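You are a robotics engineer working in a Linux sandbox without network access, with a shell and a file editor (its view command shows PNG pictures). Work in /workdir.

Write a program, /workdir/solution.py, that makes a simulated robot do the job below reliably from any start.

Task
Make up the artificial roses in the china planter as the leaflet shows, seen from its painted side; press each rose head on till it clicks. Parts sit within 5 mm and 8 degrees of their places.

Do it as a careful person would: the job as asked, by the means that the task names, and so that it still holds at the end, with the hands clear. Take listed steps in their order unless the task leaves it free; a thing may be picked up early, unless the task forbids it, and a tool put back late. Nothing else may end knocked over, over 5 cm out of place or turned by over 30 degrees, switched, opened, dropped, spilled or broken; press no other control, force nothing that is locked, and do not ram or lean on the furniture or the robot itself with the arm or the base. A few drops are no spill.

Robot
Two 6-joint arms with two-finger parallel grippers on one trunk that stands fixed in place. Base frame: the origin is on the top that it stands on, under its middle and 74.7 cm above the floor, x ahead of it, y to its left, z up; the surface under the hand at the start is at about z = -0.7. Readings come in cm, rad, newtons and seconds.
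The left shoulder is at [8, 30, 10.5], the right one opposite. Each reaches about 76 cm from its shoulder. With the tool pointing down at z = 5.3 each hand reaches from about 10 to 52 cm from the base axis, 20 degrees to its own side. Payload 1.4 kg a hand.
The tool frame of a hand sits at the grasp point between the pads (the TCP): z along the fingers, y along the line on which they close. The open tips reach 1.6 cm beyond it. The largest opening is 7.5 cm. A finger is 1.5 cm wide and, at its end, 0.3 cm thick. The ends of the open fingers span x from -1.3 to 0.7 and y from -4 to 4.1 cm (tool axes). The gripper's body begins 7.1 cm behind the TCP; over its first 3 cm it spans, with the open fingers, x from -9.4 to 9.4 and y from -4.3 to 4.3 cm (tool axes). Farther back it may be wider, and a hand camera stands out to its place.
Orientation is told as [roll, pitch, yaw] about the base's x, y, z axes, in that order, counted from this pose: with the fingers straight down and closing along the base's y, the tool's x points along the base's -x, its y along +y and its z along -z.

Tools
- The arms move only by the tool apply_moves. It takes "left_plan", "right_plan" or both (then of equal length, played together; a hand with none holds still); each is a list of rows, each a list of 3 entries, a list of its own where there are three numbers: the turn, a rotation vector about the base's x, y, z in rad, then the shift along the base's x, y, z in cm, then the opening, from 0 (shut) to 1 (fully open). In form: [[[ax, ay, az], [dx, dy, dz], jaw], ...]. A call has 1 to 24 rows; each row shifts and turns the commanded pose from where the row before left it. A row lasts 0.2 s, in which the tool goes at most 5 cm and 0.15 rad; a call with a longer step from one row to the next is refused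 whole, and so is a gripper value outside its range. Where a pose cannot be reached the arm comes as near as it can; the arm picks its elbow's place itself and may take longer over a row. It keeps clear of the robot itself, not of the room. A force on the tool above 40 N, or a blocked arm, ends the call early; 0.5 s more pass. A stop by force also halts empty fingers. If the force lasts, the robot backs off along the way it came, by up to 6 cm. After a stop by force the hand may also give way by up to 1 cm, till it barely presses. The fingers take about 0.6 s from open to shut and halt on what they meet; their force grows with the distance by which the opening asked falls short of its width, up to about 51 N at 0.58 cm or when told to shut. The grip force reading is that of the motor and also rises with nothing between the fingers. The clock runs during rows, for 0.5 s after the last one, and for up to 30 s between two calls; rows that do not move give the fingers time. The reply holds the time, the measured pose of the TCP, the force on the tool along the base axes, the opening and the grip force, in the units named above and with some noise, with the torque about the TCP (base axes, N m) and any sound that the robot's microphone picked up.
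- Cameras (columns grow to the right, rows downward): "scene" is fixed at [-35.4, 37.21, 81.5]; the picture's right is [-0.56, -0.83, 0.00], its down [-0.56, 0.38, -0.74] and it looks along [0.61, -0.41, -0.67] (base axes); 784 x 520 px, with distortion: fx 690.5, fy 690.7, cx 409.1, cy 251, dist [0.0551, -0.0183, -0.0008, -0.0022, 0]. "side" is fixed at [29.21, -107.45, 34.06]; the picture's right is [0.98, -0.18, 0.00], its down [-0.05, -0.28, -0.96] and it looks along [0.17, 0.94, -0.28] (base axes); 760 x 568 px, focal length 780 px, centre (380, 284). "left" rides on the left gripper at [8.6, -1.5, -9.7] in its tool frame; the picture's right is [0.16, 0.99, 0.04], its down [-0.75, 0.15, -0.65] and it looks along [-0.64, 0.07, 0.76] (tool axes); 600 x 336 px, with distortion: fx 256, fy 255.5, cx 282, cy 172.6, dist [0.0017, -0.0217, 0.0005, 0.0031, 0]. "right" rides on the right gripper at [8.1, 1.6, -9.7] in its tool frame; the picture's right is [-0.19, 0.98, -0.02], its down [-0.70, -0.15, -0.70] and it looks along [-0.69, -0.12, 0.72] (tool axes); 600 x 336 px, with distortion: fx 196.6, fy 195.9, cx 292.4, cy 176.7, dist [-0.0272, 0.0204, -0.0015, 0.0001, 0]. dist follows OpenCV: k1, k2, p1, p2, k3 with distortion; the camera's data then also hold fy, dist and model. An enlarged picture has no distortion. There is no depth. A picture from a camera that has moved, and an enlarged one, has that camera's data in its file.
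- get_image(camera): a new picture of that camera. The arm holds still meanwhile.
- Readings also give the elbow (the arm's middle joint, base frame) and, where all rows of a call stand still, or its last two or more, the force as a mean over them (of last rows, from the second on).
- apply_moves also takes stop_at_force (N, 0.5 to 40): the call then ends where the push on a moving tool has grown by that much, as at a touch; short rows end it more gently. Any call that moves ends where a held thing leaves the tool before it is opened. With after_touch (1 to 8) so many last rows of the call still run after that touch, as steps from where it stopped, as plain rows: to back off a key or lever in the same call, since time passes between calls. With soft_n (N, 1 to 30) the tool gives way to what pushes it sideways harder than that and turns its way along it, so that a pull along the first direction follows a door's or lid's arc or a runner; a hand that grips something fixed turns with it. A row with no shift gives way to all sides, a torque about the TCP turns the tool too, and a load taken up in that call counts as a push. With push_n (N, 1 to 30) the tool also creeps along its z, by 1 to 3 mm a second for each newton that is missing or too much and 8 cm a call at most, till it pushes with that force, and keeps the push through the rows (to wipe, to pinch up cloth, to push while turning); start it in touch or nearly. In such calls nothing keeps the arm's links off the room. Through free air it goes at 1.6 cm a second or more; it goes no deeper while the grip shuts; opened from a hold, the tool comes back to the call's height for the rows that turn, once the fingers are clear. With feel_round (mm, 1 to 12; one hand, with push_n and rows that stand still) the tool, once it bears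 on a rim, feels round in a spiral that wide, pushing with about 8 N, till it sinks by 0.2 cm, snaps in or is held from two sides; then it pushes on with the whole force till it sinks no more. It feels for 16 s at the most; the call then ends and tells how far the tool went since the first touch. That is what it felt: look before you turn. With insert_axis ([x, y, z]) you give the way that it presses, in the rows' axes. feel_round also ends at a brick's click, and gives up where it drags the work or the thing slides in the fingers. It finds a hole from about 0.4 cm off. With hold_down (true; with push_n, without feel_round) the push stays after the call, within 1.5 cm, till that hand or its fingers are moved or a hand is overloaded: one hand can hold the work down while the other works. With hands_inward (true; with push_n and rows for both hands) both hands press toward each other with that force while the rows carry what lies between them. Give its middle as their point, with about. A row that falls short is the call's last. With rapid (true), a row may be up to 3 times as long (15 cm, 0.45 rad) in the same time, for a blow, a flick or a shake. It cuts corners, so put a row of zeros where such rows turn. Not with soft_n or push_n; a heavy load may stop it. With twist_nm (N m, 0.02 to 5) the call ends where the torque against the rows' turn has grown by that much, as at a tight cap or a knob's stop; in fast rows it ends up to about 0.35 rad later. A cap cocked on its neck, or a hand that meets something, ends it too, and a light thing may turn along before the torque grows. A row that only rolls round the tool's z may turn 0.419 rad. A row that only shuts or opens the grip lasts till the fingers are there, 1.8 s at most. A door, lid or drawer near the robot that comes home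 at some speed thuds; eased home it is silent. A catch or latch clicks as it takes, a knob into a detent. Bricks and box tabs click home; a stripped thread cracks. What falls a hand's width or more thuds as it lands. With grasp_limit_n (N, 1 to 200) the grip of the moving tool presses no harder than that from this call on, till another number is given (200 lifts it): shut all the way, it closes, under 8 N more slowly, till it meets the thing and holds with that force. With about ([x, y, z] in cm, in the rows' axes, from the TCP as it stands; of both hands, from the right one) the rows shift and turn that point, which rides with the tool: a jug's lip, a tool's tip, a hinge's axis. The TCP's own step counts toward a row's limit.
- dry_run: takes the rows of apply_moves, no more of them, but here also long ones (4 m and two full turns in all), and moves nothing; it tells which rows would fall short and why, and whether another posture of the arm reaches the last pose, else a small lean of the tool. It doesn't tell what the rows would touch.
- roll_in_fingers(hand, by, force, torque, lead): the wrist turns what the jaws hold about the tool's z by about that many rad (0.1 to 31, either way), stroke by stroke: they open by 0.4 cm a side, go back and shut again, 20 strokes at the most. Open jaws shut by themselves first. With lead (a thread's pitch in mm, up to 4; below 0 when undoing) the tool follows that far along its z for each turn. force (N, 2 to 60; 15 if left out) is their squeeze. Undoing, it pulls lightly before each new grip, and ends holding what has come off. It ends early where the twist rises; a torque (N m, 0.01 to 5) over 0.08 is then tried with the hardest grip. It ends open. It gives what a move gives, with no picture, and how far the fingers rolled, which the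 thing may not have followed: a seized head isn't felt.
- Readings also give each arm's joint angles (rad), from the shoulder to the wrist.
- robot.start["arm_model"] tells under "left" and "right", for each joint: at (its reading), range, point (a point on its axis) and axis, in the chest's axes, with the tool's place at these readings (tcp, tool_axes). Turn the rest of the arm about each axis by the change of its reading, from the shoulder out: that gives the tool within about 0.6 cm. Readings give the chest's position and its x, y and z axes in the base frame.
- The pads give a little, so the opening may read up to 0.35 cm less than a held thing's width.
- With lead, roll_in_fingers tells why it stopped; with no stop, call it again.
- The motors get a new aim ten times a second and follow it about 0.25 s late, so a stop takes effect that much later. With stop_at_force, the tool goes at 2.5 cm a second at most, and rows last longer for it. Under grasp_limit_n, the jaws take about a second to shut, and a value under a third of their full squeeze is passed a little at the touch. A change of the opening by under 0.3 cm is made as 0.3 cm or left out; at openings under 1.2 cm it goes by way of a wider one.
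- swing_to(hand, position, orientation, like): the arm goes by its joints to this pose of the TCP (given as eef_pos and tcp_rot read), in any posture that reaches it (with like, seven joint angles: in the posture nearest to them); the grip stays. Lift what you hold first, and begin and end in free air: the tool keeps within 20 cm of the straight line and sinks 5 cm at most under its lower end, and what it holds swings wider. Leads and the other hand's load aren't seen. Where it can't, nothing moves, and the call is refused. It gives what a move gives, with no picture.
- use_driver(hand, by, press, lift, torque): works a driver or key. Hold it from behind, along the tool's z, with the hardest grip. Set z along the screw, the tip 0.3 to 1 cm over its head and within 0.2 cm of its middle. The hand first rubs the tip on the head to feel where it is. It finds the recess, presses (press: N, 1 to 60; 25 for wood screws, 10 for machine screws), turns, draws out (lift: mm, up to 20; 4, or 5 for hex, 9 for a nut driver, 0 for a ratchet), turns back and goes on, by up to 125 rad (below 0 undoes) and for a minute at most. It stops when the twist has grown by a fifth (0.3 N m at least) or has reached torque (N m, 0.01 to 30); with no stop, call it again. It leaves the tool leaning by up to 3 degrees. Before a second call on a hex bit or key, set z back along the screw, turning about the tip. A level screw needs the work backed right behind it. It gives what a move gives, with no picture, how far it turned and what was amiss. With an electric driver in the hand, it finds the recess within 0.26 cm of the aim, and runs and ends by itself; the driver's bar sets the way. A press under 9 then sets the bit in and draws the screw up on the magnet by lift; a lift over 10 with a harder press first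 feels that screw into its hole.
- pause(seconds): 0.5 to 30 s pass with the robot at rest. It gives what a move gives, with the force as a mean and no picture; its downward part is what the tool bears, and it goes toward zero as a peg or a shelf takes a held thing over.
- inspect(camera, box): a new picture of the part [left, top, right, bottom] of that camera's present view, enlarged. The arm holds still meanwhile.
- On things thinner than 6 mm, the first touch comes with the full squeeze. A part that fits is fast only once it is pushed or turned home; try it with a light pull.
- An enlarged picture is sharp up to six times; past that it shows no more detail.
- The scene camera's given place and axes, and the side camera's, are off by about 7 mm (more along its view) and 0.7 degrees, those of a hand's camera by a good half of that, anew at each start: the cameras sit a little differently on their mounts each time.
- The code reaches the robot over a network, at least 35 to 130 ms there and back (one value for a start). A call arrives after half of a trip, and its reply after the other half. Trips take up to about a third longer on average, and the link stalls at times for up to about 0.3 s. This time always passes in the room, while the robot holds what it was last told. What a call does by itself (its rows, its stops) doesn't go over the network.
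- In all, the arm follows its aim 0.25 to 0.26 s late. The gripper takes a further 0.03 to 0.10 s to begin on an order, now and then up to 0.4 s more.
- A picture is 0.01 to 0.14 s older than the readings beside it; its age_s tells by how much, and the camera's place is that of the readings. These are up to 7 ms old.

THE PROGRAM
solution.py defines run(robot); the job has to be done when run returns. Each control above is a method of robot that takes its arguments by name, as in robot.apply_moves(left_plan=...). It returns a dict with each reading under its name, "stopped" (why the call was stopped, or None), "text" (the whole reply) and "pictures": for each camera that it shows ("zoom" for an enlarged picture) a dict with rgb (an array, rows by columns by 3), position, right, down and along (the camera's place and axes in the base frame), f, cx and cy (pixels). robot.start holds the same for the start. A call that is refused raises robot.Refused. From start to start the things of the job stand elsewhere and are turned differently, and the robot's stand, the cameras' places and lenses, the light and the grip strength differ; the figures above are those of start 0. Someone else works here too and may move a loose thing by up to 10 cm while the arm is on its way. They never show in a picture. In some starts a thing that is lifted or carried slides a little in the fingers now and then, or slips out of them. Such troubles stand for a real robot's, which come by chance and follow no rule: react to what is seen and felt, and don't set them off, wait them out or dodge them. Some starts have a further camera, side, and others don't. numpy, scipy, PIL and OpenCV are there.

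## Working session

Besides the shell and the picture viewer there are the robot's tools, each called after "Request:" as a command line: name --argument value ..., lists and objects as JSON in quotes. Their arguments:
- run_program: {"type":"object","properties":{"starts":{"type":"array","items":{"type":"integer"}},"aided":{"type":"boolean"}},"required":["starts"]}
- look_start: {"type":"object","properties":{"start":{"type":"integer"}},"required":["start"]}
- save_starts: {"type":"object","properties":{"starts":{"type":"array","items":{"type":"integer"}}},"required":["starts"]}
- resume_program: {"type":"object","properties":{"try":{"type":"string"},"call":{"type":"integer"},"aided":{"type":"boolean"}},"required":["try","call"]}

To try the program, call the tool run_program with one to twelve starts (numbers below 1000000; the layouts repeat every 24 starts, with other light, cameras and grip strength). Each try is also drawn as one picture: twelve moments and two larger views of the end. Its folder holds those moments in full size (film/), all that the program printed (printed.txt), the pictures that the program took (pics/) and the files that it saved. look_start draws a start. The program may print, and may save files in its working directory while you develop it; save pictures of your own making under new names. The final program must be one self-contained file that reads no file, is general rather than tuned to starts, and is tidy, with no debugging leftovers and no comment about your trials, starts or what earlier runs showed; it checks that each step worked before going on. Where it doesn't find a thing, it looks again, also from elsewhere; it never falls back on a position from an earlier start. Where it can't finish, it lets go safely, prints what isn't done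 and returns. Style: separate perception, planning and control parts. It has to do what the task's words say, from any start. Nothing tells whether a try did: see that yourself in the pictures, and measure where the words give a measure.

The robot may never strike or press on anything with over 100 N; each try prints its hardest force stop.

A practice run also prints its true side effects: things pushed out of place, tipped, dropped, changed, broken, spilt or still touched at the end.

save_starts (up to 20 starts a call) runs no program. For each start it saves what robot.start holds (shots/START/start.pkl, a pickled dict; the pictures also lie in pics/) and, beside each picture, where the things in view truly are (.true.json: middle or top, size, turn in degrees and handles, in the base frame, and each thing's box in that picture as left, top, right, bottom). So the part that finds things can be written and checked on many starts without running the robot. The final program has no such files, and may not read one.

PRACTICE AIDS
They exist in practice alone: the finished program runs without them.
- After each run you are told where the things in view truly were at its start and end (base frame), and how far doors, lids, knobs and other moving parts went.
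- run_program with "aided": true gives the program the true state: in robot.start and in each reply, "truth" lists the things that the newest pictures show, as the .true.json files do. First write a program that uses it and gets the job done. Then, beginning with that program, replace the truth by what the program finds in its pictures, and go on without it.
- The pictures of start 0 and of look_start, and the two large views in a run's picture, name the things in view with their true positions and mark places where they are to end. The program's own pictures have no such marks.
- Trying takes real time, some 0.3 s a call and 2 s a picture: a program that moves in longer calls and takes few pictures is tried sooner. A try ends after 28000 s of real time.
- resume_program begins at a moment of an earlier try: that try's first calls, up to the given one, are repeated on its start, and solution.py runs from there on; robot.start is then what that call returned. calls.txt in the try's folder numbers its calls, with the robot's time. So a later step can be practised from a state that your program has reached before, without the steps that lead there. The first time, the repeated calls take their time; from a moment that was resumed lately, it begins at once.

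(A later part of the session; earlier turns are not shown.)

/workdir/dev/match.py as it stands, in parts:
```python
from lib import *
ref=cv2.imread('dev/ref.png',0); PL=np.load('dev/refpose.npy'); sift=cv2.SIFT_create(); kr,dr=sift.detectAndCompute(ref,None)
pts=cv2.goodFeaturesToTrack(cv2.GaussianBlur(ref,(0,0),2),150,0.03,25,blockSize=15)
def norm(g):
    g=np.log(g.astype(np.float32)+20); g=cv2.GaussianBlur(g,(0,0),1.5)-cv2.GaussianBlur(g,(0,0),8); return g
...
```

```bash
cd /workdir && cat > /tmp/chk081.py <<'E'
import numpy as np
# planter xyz,yaw; block xyz,yaw; stems; leaves(x,y,z,yaw); roses
D={
441:([48.2,18.9,2.3,-89],[48.3,18.8,3.5,-89],[[48.6,8.7,6.4],[48.1,23.8,8.1],[48.3,18.8,9.8],[48.4,13.7,8.1],[48.1,28.9,6.4]],[[48.4,13.8,11,-88],[48.2,18.8,14.5,91],[48.1,23.8,11,-88]],dict(blue=[48.1,28.9,13.1],pink=[48.1,23.8,16.5],red=[48.3,18.8,20],yellow=[48.4,13.7,16.5],white=[48.6,8.7,13.1])),
442:([43.8,-1.7,2.9,84],[43.8,-1.7,4.2,84],[[44.8,8.7,7.1],[43.3,-6.9,8.9],[43.8,-1.6,10.6],[44.2,3.5,8.9],[42.8,-12,7.1]],[[43.7,-1.7,15.5,-93],[44.2,3.5,11.9,86],[43.2,-7,11.9,-96]],dict(blue=[42.8,-12,14],pink=[43.3,-6.9,17.6],red=[43.8,-1.6,21.1],yellow=[44.2,3.5,17.6],white=[44.8,8.7,14])),
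443:([34.5,-10.6,2.4,-94],[34.6,-10.5,3.6,-94],[[33.8,-20.8,6.5],[35,-5.3,8.3],[34.6,-10.4,10.1],[34.2,-15.5,8.3],[35.3,-.2,6.5]],[[34.6,-10.4,14.9,-96],[34.9,-5.4,11.3,87],[34.2,-15.6,11.3,85]],dict(yellow=[35.3,-.2,13.4],white=[34.9,-5.3,17],blue=[34.6,-10.4,20.5],red=[34.2,-15.5,17],pink=[33.8,-20.8,13.4])),
444:([49.4,2.5,2.4,113],[49.3,2.4,3.5,-67],[[45.6,11.6,6.3],[51.3,-2.1,8],[49.3,2.4,9.7],[47.4,7,8],[53.2,-6.7,6.3]],[[47.3,7,10.9,113],[49.3,2.4,14.3,-66],[51.3,-2.2,10.9,-68]],dict(yellow=[53.2,-6.7,12.9],blue=[51.3,-2.1,16.3],red=[49.4,2.5,19.7],white=[47.4,7,16.3],pink=[45.6,11.6,12.9])),
445:([34.7,10.6,2.7,-42],[34.8,10.6,4,138],[[42.7,3.3,7],[38.8,7.1,8.8],[34.9,10.6,10.7],[30.7,14.2,8.8],[26.7,17.8,7]],[[34.9,10.6,15.6,-39],[38.8,7,12,-43],[30.6,14.2,12,-42]],dict(blue=[26.7,17.8,14.2],yellow=[30.7,14.2,17.8],white=[34.9,10.6,21.5],red=[38.8,7.1,17.8],pink=[42.7,3.3,14.2])),
446:([28.5,19.4,2.1,-96],[28.6,19.4,3.3,84],[[29.6,28.7,5.9],[28.1,14.8,7.4],[28.7,19.3,9],[29.2,24,7.4],[27.6,10.2,5.9]],[[29.1,24,10.2,-99],[28.1,14.8,10.2,-96],[28.7,19.3,13.3,83]],dict(yellow=[29.6,28.7,12.1],blue=[29.2,24,15.2],red=[28.7,19.4,18.4],white=[28.1,14.8,15.2],pink=[27.6,10.2,12.1])),
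447:([41,-4.7,3,-94],[41,-4.7,4.3,-94],[[41.7,5.9,7.3],[41.2,.7,9.1],[40.9,-4.6,10.9],[40.5,-9.9,9.1],[40.2,-15.2,7.3]],[[41.3,.7,12.2,-93],[40.9,-4.6,15.8,86],[40.5,-9.9,12.2,86]],dict(blue=[41.7,5.9,14.3],pink=[41.2,.7,17.9],white=[40.9,-4.6,21.5],yellow=[40.5,-9.9,17.9],red=[40.2,-15.2,14.3])),
448:([35.2,10.8,2.2,102],[35.2,10.8,3.4,102],[[33.2,20.6,6.3],[34.1,15.7,8],[35.2,10.9,9.7],[36.2,5.9,8],[37.2,1.1,6.3]],[[34.1,15.7,10.9,101],[36.1,5.9,10.9,-81],[35.3,10.9,14.3,-79]],dict(blue=[37.2,1.1,12.9],pink=[36.2,5.9,16.4],white=[35.3,10.9,19.8],yellow=[34.1,15.7,16.4],red=[33.2,20.6,12.9])),
449:([45.3,-18.5,2.8,-99],[45.4,-18.5,4.1,81],[[47,-7.9,7.1],[46.2,-13.2,9],[45.4,-18.4,10.8],[44.6,-23.7,9],[43.8,-29.1,7.1]],[[45.4,-18.4,15.8,-100],[44.6,-23.7,12.1,82],[46.1,-13.3,12.1,-99]],dict(blue=[47,-7.9,14.3],pink=[46.2,-13.2,17.9],white=[45.4,-18.4,21.6],yellow=[44.6,-23.7,17.9],red=[43.8,-29.1,14.3])),
450:([38.9,1.3,2.3,97],[38.9,1.4,3.6,96],[[40.1,-9.2,6.5],[39.5,-4,8.4],[38.8,1.3,10.2],[38.2,6.7,8.4],[37.7,12,6.5]],[[38.8,1.3,15.1,96],[38.2,6.7,11.5,96],[39.5,-3.9,11.5,-82]],dict(yellow=[40.1,-9.2,13.6],white=[39.5,-4,17.2],blue=[38.8,1.3,20.9],red=[38.2,6.7,17.2],pink=[37.7,12,13.6])),
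451:([41.3,12.8,2,-88],[41.2,12.7,3.1,92],[[41.6,3.2,5.8],[41.1,17.5,7.4],[41.1,12.8,9.1],[41.4,7.9,7.4],[41,22.3,5.8]],[[41.1,17.5,10.3,-86],[41.5,7.9,10.3,-89],[41.1,12.8,13.5,92]],dict(blue=[41,22.3,12.2],pink=[41.1,17.5,15.5],white=[41.1,12.8,18.7],yellow=[41.4,7.9,15.5],red=[41.6,3.2,12.2])),
452:([41.4,-19.7,2,82],[41.4,-19.7,3.2,-98],[[42.9,-9.8,6],[40.7,-24.7,7.6],[41.3,-19.7,9.3],[42.2,-14.8,7.6],[40,-29.5,6]],[[40.7,-24.7,10.6,80],[41.3,-19.7,13.9,82],[42.1,-14.8,10.6,83]],dict(blue=[40,-29.5,12.6],pink=[40.7,-24.7,16],white=[41.3,-19.7,19.3],yellow=[42.2,-14.8,16],red=[42.9,-9.8,12.6])),
}
w=lambda a:(a+90)%180-90
for s,(P,B,S,L,R) in D.items():
    a=np.radians(P[3]); M=np.array([[np.cos(a),np.sin(a),0],[-np.sin(a),np.cos(a),0],[0,0,1]])
    loc=lambda X:np.array(sorted((M@(np.array(x[:3])-P[:3])).tolist() for x in X))
    s_,l_,r_=loc(S),loc(L),loc(R.values()); k=r_[2,2]/17.5
    ideal=np.c_[np.arange(-2,3)*5.0*k,np.zeros(5)]
    e=max(np.linalg.norm(s_[:,:2]-ideal,axis=1).max(),np.linalg.norm(r_[:,:2]-ideal,axis=1).max(),np.linalg.norm(l_[:,:2]-ideal[1:4],axis=1).max(),np.linalg.norm(loc([B])[0,:2]))
    order=sorted(R,key=lambda c:(M@(np.array(R[c])-P[:3]))[0])
    print(s,'worst xy mm %.1f'%(10*e),'worst twist',max(abs(w(x[3]-P[3])) for x in L+[B]),'z/k stems',np.round(s_[:,2]/k,1),'leaves',np.round(l_[:,2]/k,1),'roses',np.round(r_[:,2]/k,1),order)
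E
python3 /tmp/chk081.py; wc -c runs/081*/printed.txt; grep -c swing_to runs/081*/calls.txt; for d in runs/081*; do awk -v d=$d '$4=="swing_to"{n++; if(n==3) print d, $1, $2} $4!="swing_to"{n=0}' $d/calls.txt; done; cat dev/pics.py
```

```text
441 worst xy mm 2.4 worst twist 1 z/k stems [4.1 5.7 7.4 5.7 4.1] leaves [ 8.6 12.1  8.6] roses [10.7 14.  17.5 14.  10.7] ['blue', 'pink', 'red', 'yellow', 'white']
442 worst xy mm 1.5 worst twist 3 z/k stems [4.  5.8 7.4 5.8 4. ] leaves [ 8.7 12.1  8.7] roses [10.7 14.1 17.5 14.1 10.7] ['blue', 'pink', 'red', 'yellow', 'white']
443 worst xy mm 2.7 worst twist 2 z/k stems [4.  5.7 7.4 5.7 4. ] leaves [ 8.6 12.1  8.6] roses [10.6 14.1 17.5 14.1 10.6] ['yellow', 'white', 'blue', 'red', 'pink']
444 worst xy mm 1.8 worst twist 1 z/k stems [3.9 5.7 7.4 5.7 3.9] leaves [ 8.6 12.   8.6] roses [10.6 14.1 17.5 14.1 10.6] ['yellow', 'blue', 'red', 'white', 'pink']
445 worst xy mm 2.0 worst twist 3 z/k stems [4.  5.7 7.4 5.7 4. ] leaves [ 8.7 12.   8.7] roses [10.7 14.1 17.5 14.1 10.7] ['blue', 'yellow', 'white', 'red', 'pink']
446 worst xy mm 2.2 worst twist 3 z/k stems [4.1 5.7 7.4 5.7 4.1] leaves [ 8.7 12.   8.7] roses [10.7 14.1 17.5 14.1 10.7] ['yellow', 'blue', 'red', 'white', 'pink']
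447 worst xy mm 2.1 worst twist 1 z/k stems [4.1 5.8 7.5 5.8 4.1] leaves [ 8.7 12.1  8.7] roses [10.7 14.1 17.5 14.1 10.7] ['blue', 'pink', 'white', 'yellow', 'red']
448 worst xy mm 1.6 worst twist 3 z/k stems [4.1 5.8 7.5 5.8 4.1] leaves [ 8.7 12.   8.7] roses [10.6 14.1 17.5 14.1 10.6] ['blue', 'pink', 'white', 'yellow', 'red']
449 worst xy mm 1.8 worst twist 1 z/k stems [4.  5.8 7.4 5.8 4. ] leaves [ 8.7 12.1  8.7] roses [10.7 14.1 17.5 14.1 10.7] ['blue', 'pink', 'white', 'yellow', 'red']
450 worst xy mm 1.8 worst twist 1 z/k stems [4.  5.7 7.4 5.7 4. ] leaves [ 8.7 12.   8.7] roses [10.6 14.  17.5 14.  10.6] ['yellow', 'white', 'blue', 'red', 'pink']
451 worst xy mm 2.0 worst twist 2 z/k stems [4.  5.7 7.4 5.7 4. ] leaves [ 8.7 12.1  8.7] roses [10.7 14.1 17.5 14.1 10.7] ['blue', 'pink', 'white', 'yellow', 'red']
452 worst xy mm 1.7 worst twist 2 z/k stems [4.  5.7 7.4 5.7 4. ] leaves [ 8.7 12.   8.7] roses [10.7 14.2 17.5 14.2 10.7] ['blue', 'pink', 'white', 'yellow', 'red']
0 runs/081_start441/printed.txt
0 runs/081_start442/printed.txt
0 runs/081_start443/printed.txt
0 runs/081_start444/printed.txt
0 runs/081_start445/printed.txt
0 runs/081_start446/printed.txt
0 runs/081_start447/printed.txt
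0 runs/081_start448/printed.txt
0 runs/081_start449/printed.txt
0 runs/081_start450/printed.txt
0 runs/081_start451/printed.txt
0 runs/081_start452/printed.txt
0 total
runs/081_start441/calls.txt:2
runs/081_start442/calls.txt:0
runs/081_start443/calls.txt:0
runs/081_start444/calls.txt:4
runs/081_start445/calls.txt:0
runs/081_start446/calls.txt:0
runs/081_start447/calls.txt:0
runs/081_start448/calls.txt:0
runs/081_start449/calls.txt:0
runs/081_start450/calls.txt:0
runs/081_start451/calls.txt:2
runs/081_start452/calls.txt:0
import sys,glob,os,cv2,numpy as np
run,a,b=sys.argv[1],int(sys.argv[2]),int(sys.argv[3]); W=int(os.environ.get('W',320)); H=W*9//16+2
d=glob.glob('runs/'+run)[0]
fs=sorted(glob.glob(d+'/pics/*_zoom.png'),key=lambda f:int(os.path.basename(f).split('_')[0]))
L=[l.split() for l in open(d+'/calls.txt') if l[0].isdigit()]
calls=[(int(l[0]),l[1]) for l in L if l[3]=='inspect']
print(len(fs),len(calls)); ims=[]
print(' '.join(f"{l[0]}:{l[3][0]}{float(l[1]):.0f}" for l in L if a<=int(l[0])<=b))
for (c,t),f in zip(calls,fs):
    if a<=c<=b:
        im=cv2.imread(f)[::-1,::-1]; h,w=im.shape[:2]; k=min(W/w,H/h); im=cv2.resize(im,None,fx=k,fy=k,interpolation=cv2.INTER_AREA); o=np.zeros((H,W,3),np.uint8); o[:im.shape[0],:im.shape[1]]=im[:H,:W]
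        cv2.putText(o,f'{c} {t}',(3,14),0,.5,(0,255,255),1); ims.append(o)
n=1280//W
while len(ims)%n: ims.append(np.zeros_like(ims[0]))
cv2.imwrite('/tmp/m.png',np.vstack([np.hstack(ims[i:i+n]) for i in range(0,len(ims),n)]))
```

```bash
cd /workdir && grep -n "def colours" -A28 src/65_station.py | head -50; grep -n "def reset_aim" -A16 src/60_arm.py; grep -n -B3 -A4 swing_to runs/081_start441/calls.txt runs/081_start444/calls.txt runs/081_start451/calls.txt | cut -d/ -f2- | tr '\n' ';' | sed 's/081_start//g; s/\/calls.txt//g' | cut -c1-2500; python3 -c "
import cv2,glob
print(cv2.imread(sorted(glob.glob('runs/081_start441/film/*'))[-1]).shape)"
```

```text
212:    def colours(self):
213-        """The roses' colours from left to right, once two close looks at the leaflet agree on them."""
214-        eyes, readings = [], []
215-        for _ in range(6):
216-            view = self.station.look_at(apply(self.scaled, SHEET_ROSES), 4.0, (0.3, 1.0), eyes[-1:])
217-            if view:
218-                flat = flatten(blur(view.rgb, 1.0), sheet_to_picture(view, self.scaled), SHEET_DETAIL)
219-                colours = read_colours(flat, np.median(self.whites[view.hand], axis=0))
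220-                if colours and colours in readings:
221-                    return colours
222-                eyes.append(view.eye), readings.append(colours)
223-        raise Trouble("the colours on the leaflet could not be read")
139:    def reset_aim(self):
140-        """Aims the arm at where it is, since after a stop its aim is not known. An elbow that is straight is bent."""
141-        q, side = self.motors.solve(self.motors.forward(self.read))[0], SIDE[self.hand]
142-        if self.read[2] < STRAIGHT_ELBOW:
143-            q += (JOINT_LOW[2] + 0.15 - q[2]) * np.array([0, -0.5, 1, -0.5, 0, 0])
144-        self.aim, self.adrift = self.motors.forward(q), True
145-        with contextlib.suppress(Trouble):
146-            self.link.call("swing_to", hand=self.hand, position=self.aim[:3, 3].tolist(),
147-                           orientation=Rotation.from_matrix(self.aim[:3, :3] @ TOOL_DOWN.T).as_euler("xyz").tolist(),
148-                           like=np.r_[-side * q[0], q[1], 0, q[2:4], math.pi / 2 - side * q[4], -side * q[5]].tolist())
149-            self.adrift = False
150-
151-    def check_hold(self, stopped):
152-        part = self.held
153-        if part and ((self.hand + " hand" in stopped and "left the tool" in stopped) or not self.grips(part)):
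154-            self.release()
155-            raise Dropped(f"the {part.name} slipped out of the fingers")
441-603-603 860.9 s apply_moves;441-604-604 861.7 s apply_moves;441-605-605 862.6 s apply_moves;441:606:606 863.4 s swing_to;441:607:607 864.2 s swing_to;441-608-608 865.8 s apply_moves;441-609-609 867.3 s apply_moves;441-610-610 872.3 s apply_moves;441-611-611 873.7 s apply_moves;--;444-672-672 995.4 s apply_moves;444-673-673 996.1 s apply_moves;444-674-674 997.1 s apply_moves;444:675:675 997.9 s swing_to;444:676:676 998.6 s swing_to;444-677-677 1000.2 s apply_moves;444-678-678 1001.8 s apply_moves;444-679-679 1006.3 s apply_moves;444-680-680 1007.7 s apply_moves;--;444-744-744 1054.6 s inspect;444-745-745 1055.6 s apply_moves;444-746-746 1056.5 s apply_moves;444:747:747 1057.3 s swing_to;444:748:748 1058.1 s swing_to;444-749-749 1059.6 s apply_moves;444-750-750 1061.2 s apply_moves;444-751-751 1065.6 s apply_moves;444-752-752 1070.5 s apply_moves;--;451-778-778 1240.7 s apply_moves;451-779-779 1242.0 s apply_moves;451-780-780 1242.1 s inspect;451:781:781 1243.0 s swing_to;451:782:782 1243.9 s swing_to;451-783-783 1246.0 s apply_moves;451-784-784 1246.1 s inspect;451-785-785 1248.8 s apply_moves;451-786-786 1249.0 s inspect;
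(400, 640, 3)
```

```bash
cd /workdir && W=320 python3 dev/pics.py 081_start441 586 640 && cp /tmp/m.png /tmp/m441.png; W=320 python3 dev/pics.py 081_start444 655 790 && cp /tmp/m.png /tmp/m444.png; W=320 python3 dev/pics.py 081_start451 772 822 && cp /tmp/m.png /tmp/m451.png
```

```text
269 269
586:i849 587:i849 588:a850 589:a851 590:a852 591:a852 592:a853 593:a854 594:a855 595:a856 596:a856 597:i856 598:i857 599:a858 600:a858 601:a859 602:a860 603:a861 604:a862 605:a863 606:s863 607:s864 608:a866 609:a867 610:a872 611:a874 612:i874 613:a878 614:i878 615:a881 616:a882 617:a882 618:i882 619:i882 620:a884 621:a885 622:a886 623:a886 624:a888 625:a888 626:a889 627:a890 628:i890 629:i890 630:a891 631:a892 632:a894 633:a895 634:a897 635:i897 636:i897 637:a902 638:a907 639:a908 640:i908
302 302
655:a985 656:i985 657:i985 658:a986 659:i986 660:i986 661:a987 662:a988 663:a989 664:a990 665:a991 666:a992 667:a992 668:i993 669:i993 670:a994 671:a994 672:a995 673:a996 674:a997 675:s998 676:s999 677:a1000 678:a1002 679:a1006 680:a1008 681:i1008 682:a1012 683:i1012 684:a1014 685:a1015 686:a1016 687:a1017 688:i1017 689:i1017 690:a1018 691:a1019 692:a1019 693:a1020 694:a1021 695:a1022 696:i1022 697:i1022 698:a1023 699:a1024 700:a1025 701:a1026 702:a1027 703:i1027 704:i1027 705:a1028 706:a1028 707:a1030 708:a1030 709:a1031 710:a1032 711:a1033 712:a1034 713:a1035 714:i1035 715:i1035 716:a1036 717:a1036 718:a1037 719:a1038 720:i1038 721:i1038 722:a1040 723:a1040 724:a1041 725:a1042 726:a1043 727:a1044 728:a1045 729:i1045 730:i1045 731:a1046 732:a1046 733:a1047 734:a1048 735:a1049 736:a1050 737:a1051 738:a1052 739:a1052 740:a1053 741:a1054 742:a1054 743:i1054 744:i1055 745:a1056 746:a1056 747:s1057 748:s1058 749:a1060 750:a1061 751:a1066 752:a1070 753:a1072 754:a1073 755:a1074 756:a1075 757:a1076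 758:a1077 759:a1077 760:a1079 761:a1080 762:a1082 763:a1084 764:i1084 765:a1087 766:i1087 767:a1091 768:i1091 769:a1096 770:i1096 771:a1105 772:a1109 773:a1110 774:i1110 775:a1112 776:a1113 777:a1114 778:a1115 779:a1116 780:a1117 781:a1119 782:a1121 783:a1123 784:a1127 785:i1127 786:a1132 787:i1132 788:a1134 789:a1135 790:a1136
268 268
772:a1227 773:a1228 774:a1230 775:i1230 776:i1230 777:a1237 778:a1241 779:a1242 780:i1242 781:s1243 782:s1244 783:a1246 784:i1246 785:a1249 786:i1249 787:a1254 788:a1260 789:a1261 790:i1261 791:i1261 792:a1267 793:a1268 794:a1272 795:i1272 796:a1275 797:i1275 798:i1275 799:i1275 800:a1278 801:i1278 802:a1283 803:a1284 804:i1284 805:i1284 806:a1286 807:i1286 808:a1290 809:a1295 810:i1295 811:a1297 812:i1297 813:a1302 814:a1304 815:i1304 816:a1306 817:a1307 818:a1309 819:a1310 820:a1312 821:a1314 822:a1316
```

View /tmp/m441.png

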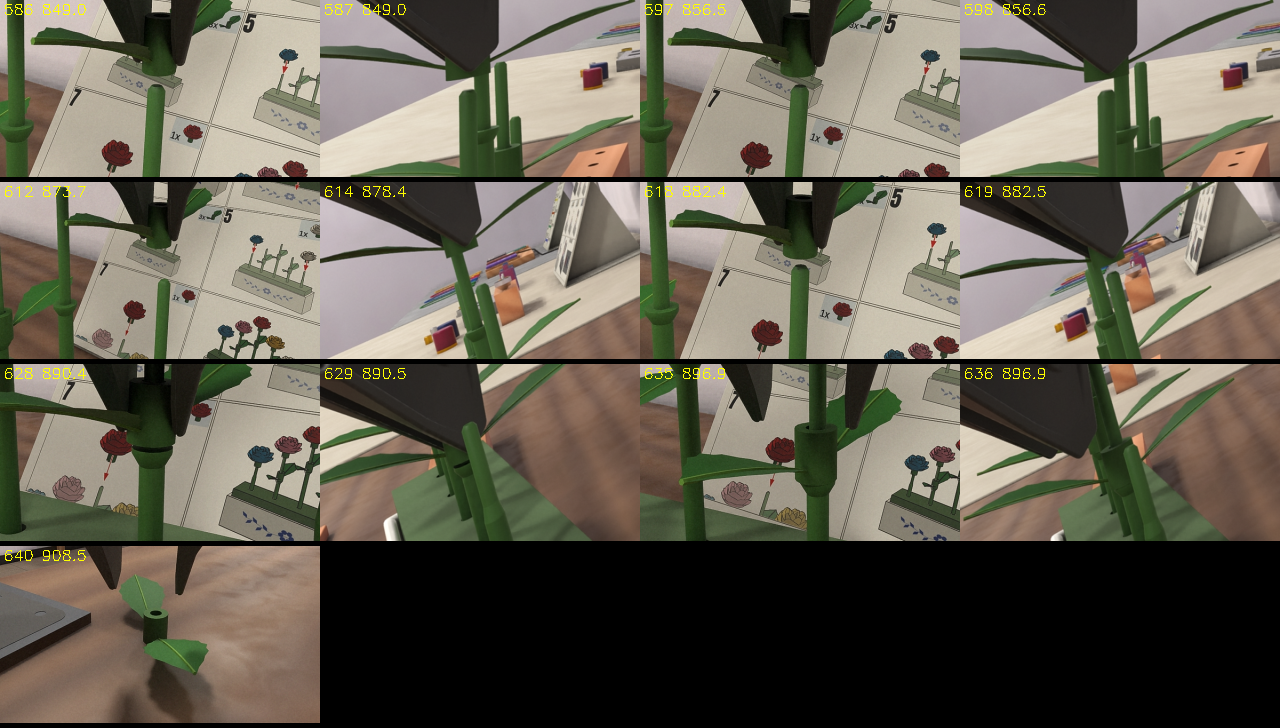

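View /tmp/m444.png

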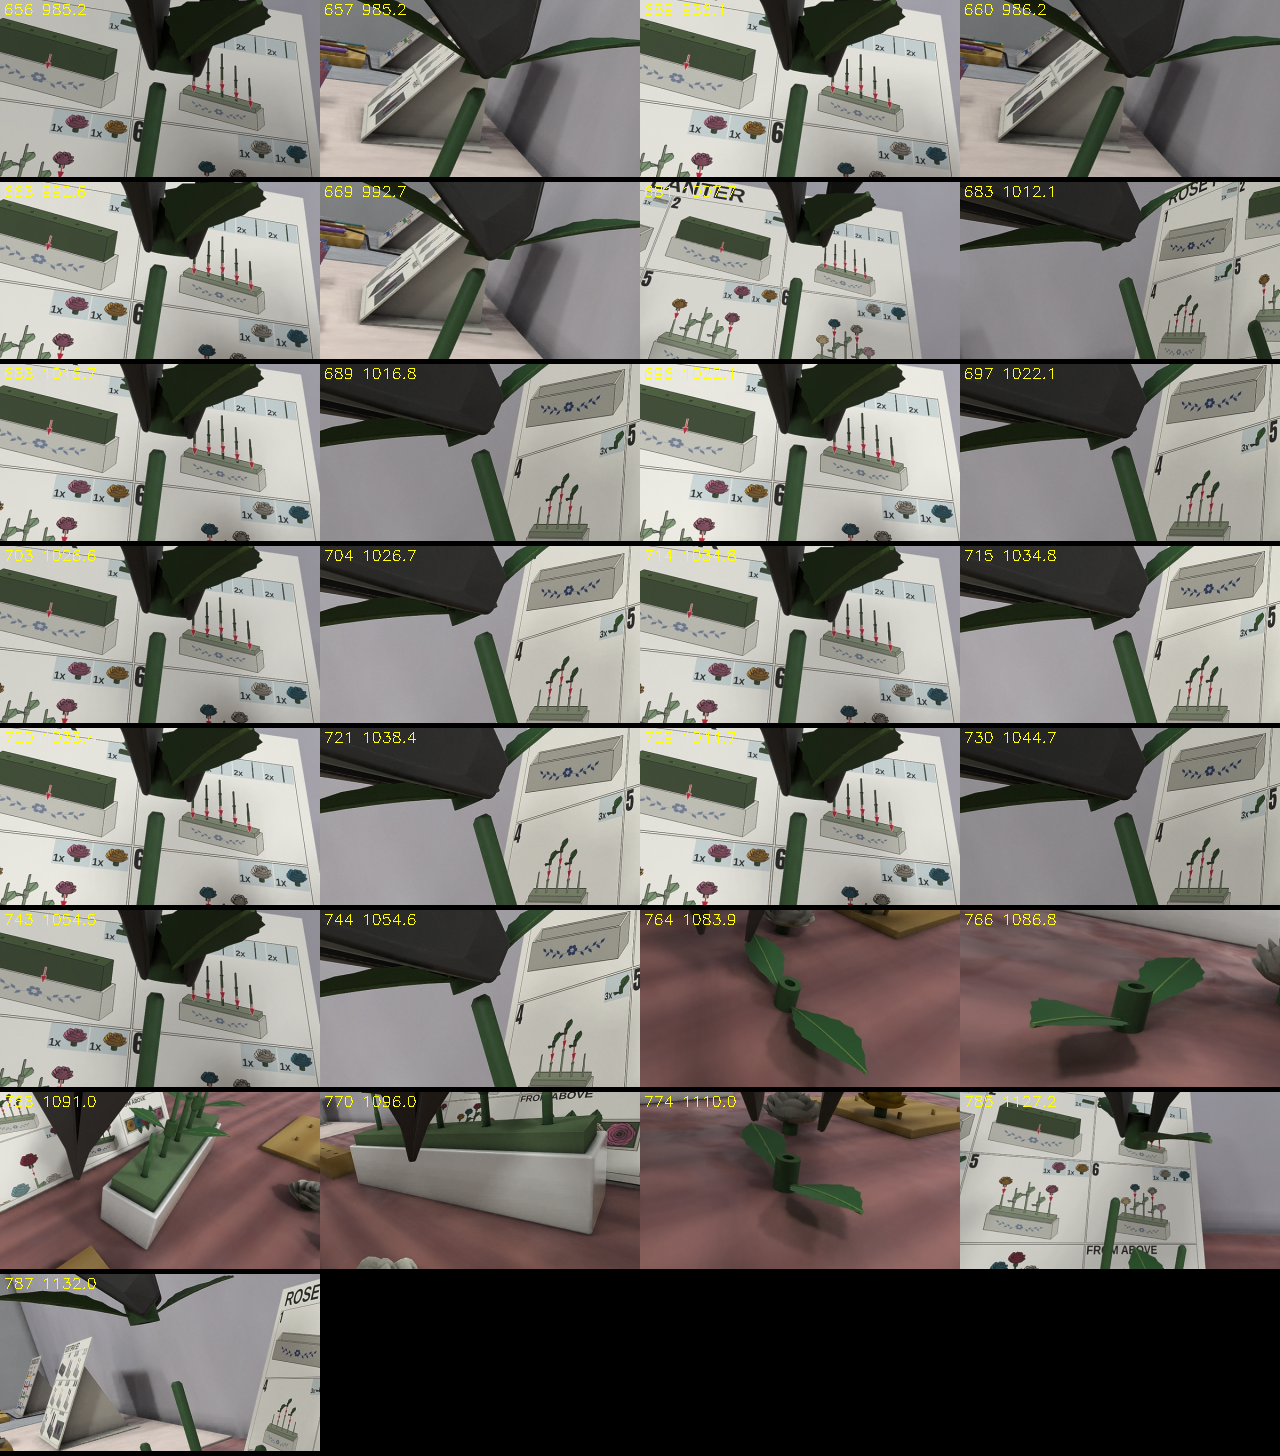

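View /tmp/m451.png

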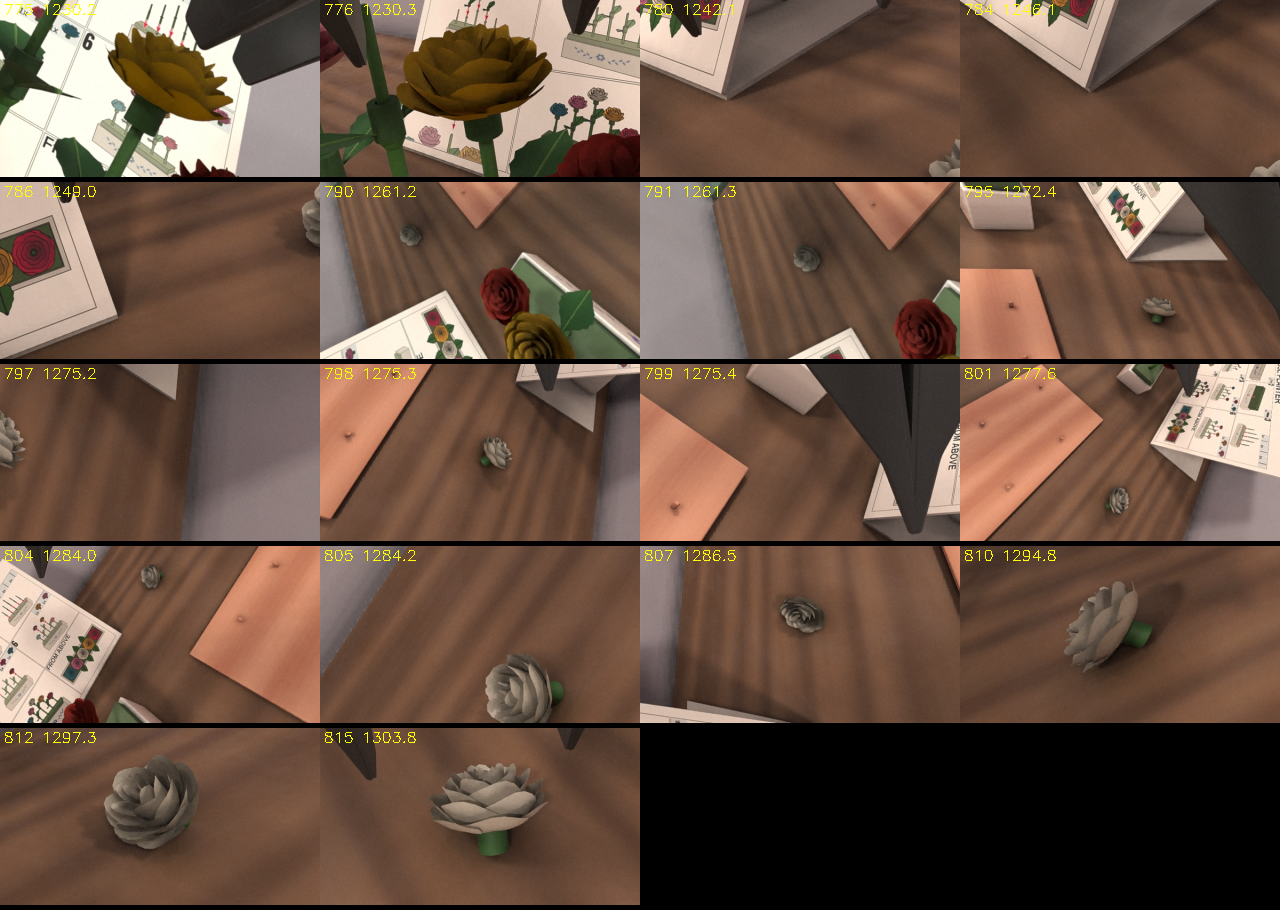

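```bash
cd /workdir && cat > /tmp/col.py <<'E'
import cv2,glob,os,numpy as np
ref=cv2.imread('dev/ref.png'); print(ref.shape)
sift=cv2.SIFT_create(3000); k0,d0=sift.detectAndCompute(cv2.cvtColor(ref,6),None); bf=cv2.BFMatcher()
tiles=[]
for s in range(441,453):
    d=f'runs/081_start{s}'
    fs=sorted(glob.glob(d+'/pics/*_zoom.png'),key=lambda f:int(os.path.basename(f).split('_')[0]))[:22]
    best=(0,None)
    for f in fs[::2]:
        im=cv2.imread(f); k,de=sift.detectAndCompute(cv2.cvtColor(im,6),None)
        if de is None or len(k)<10: continue
        m=[a for a,b in bf.knnMatch(de,d0,k=2) if a.distance<.75*b.distance]
        if len(m)<12: continue
        H,ok=cv2.findHomography(np.float32([k[a.queryIdx].pt for a in m]),np.float32([k0[a.trainIdx].pt for a in m]),cv2.RANSAC,3)
        if H is None: continue
        w=cv2.warpPerspective(im,H,ref.shape[1::-1]); h_,w_=w.shape[:2]; c=w[int(.7*h_):,int(.33*w_):]
        sc=ok.sum()*(c.max(2)>70).mean()**6
        if sc>best[0]: best=(sc,c)
    a=cv2.resize(best[1],(420,140),interpolation=cv2.INTER_AREA)
    e=cv2.imread(sorted(glob.glob(d+'/film/*'))[-1]); e=cv2.resize(e[70:290,140:490],(420,264),interpolation=cv2.INTER_CUBIC)
    t=np.vstack([a,e]); t=np.uint8(np.clip(t*1.25,0,255)); cv2.putText(t,str(s),(4,20),0,.7,(0,0,255),2); tiles.append(t)
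cv2.imwrite('/tmp/m.png',np.vstack([np.hstack(tiles[i:i+3]) for i in range(0,12,3)]))
E
python3 /tmp/col.py
```

```text
(624, 874, 3)
```

View /tmp/m.png

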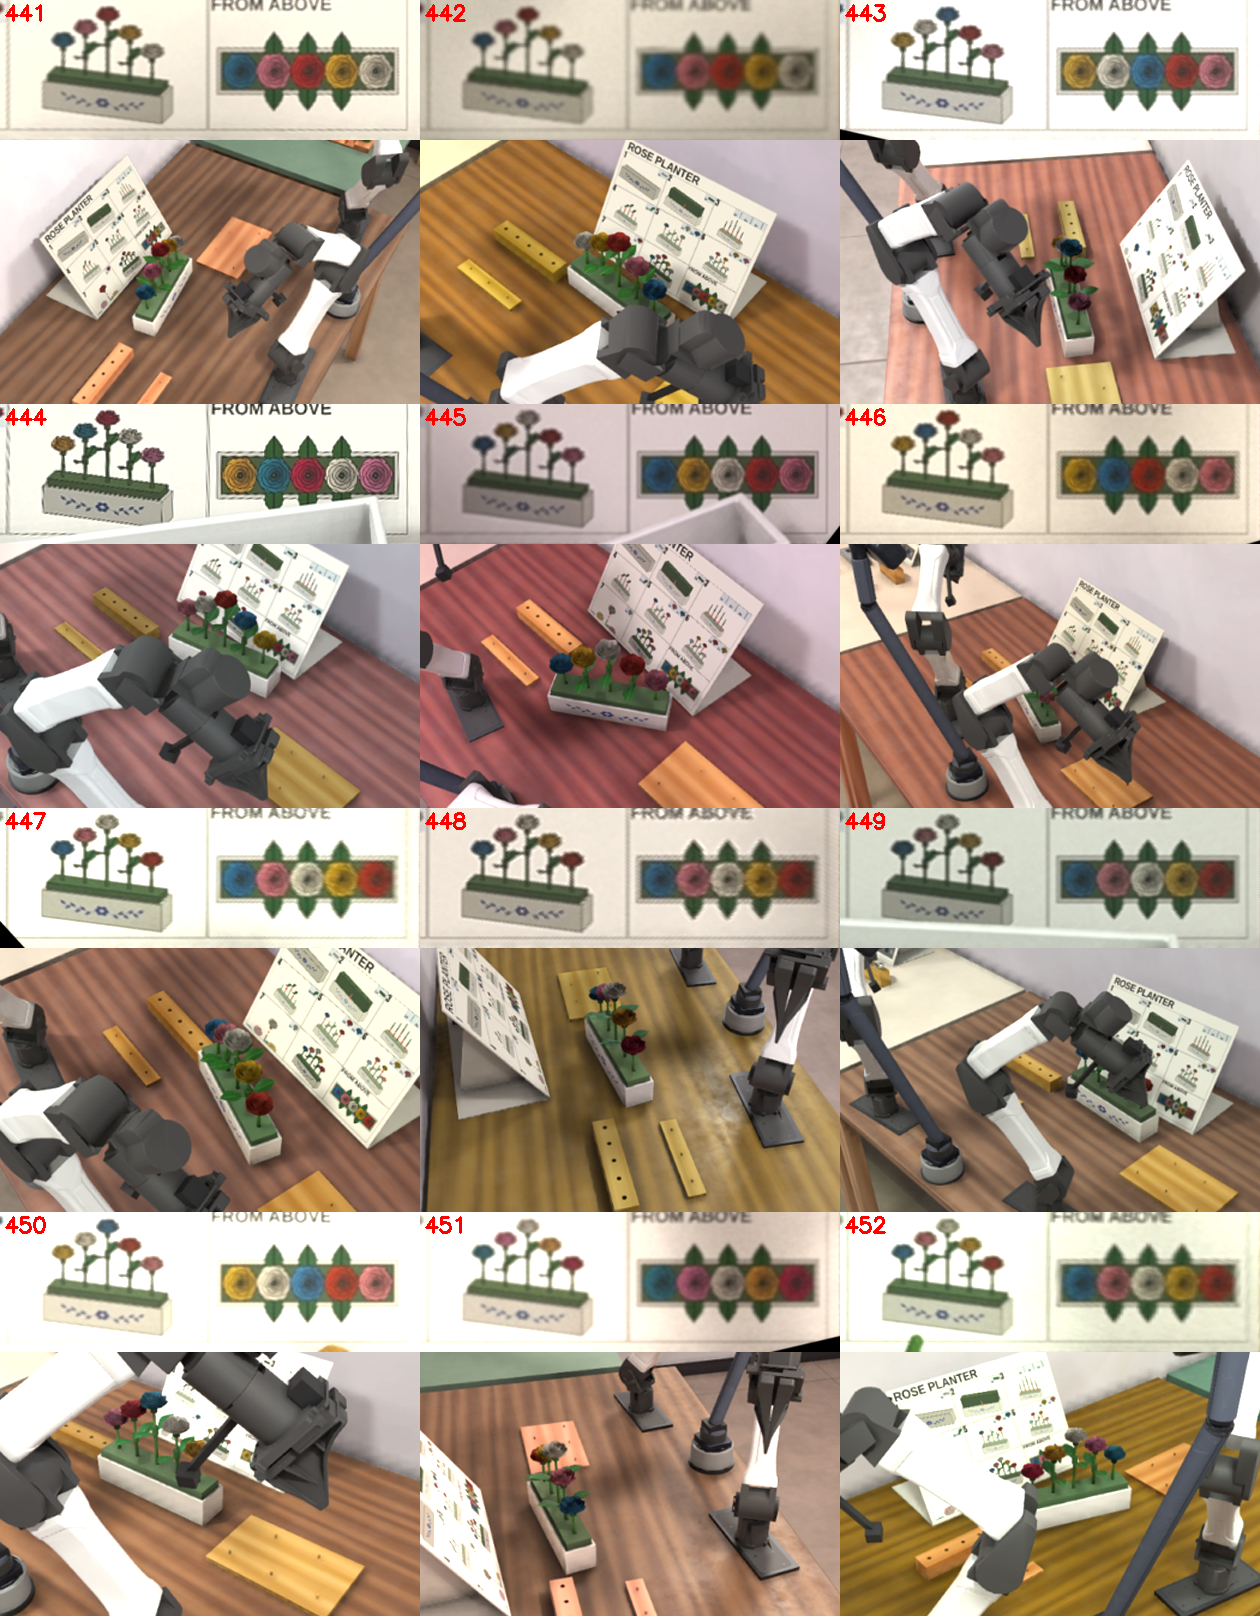

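```bash
cd /workdir && cmp solution.py runs/081_start441/solution.py && cmp solution.py /tmp/solution_081.py && echo "same as tested" && python3 -m py_compile solution.py && sed -n 1,32p solution.py && echo ---- && grep -n -i -E "note\(|truth|open\(|pickle|imread|imwrite|np\.load|np\.save|debug|todo|trial|earlier run|start [0-9]|sleep" solution.py; echo ---- ; grep -n "print(" solution.py; grep -n -A1 "^# =====" solution.py | grep -v "=====" | grep "#"
```

```text
same as tested
"""Makes up the rose planter kit: block, stems, leaves and rose heads, in the leaflet's order.

Both arms are calibrated on the leaflet, which also gives the order of the colours. The hand
cameras then survey the table. Each part is fitted by one hand while the other one watches.
"""
import contextlib
import functools
import math

import cv2
import numpy as np
from scipy import ndimage
from scipy.optimize import linear_sum_assignment
from scipy.sparse.csgraph import dijkstra
from scipy.spatial import ConvexHull
from scipy.spatial.distance import cdist
from scipy.spatial.transform import Rotation

RANDOM = np.random.default_rng(1)


class Trouble(Exception):
    """A step did not go as planned; the caller looks again and tries anew."""


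class Dropped(Trouble):
    """A part has slipped out of the fingers."""


SETBACKS = Trouble, ValueError, cv2.error       # the last two come from a fit or a plan with nothing to work on


----
988:    trials = [(guesses[0], share * spread, 0.0) for share in (0.4, 1)] + [(guess, wider, 0.05) for guess in guesses[1:]]
989:    for guess, reach, handicap in trials:
----
3141:                print(f"While clearing away: {trouble}")
3144:                print(f"Not done: the {step.part.name} is not in its place")
3154:        print(f"The roses are not made up: {trouble}")
34-# Geometry and kinematics (cm, rad; a pose is a 4 x 4 matrix in the base frame)
463-# Perception
1278-# Planning
1936-# Control
```

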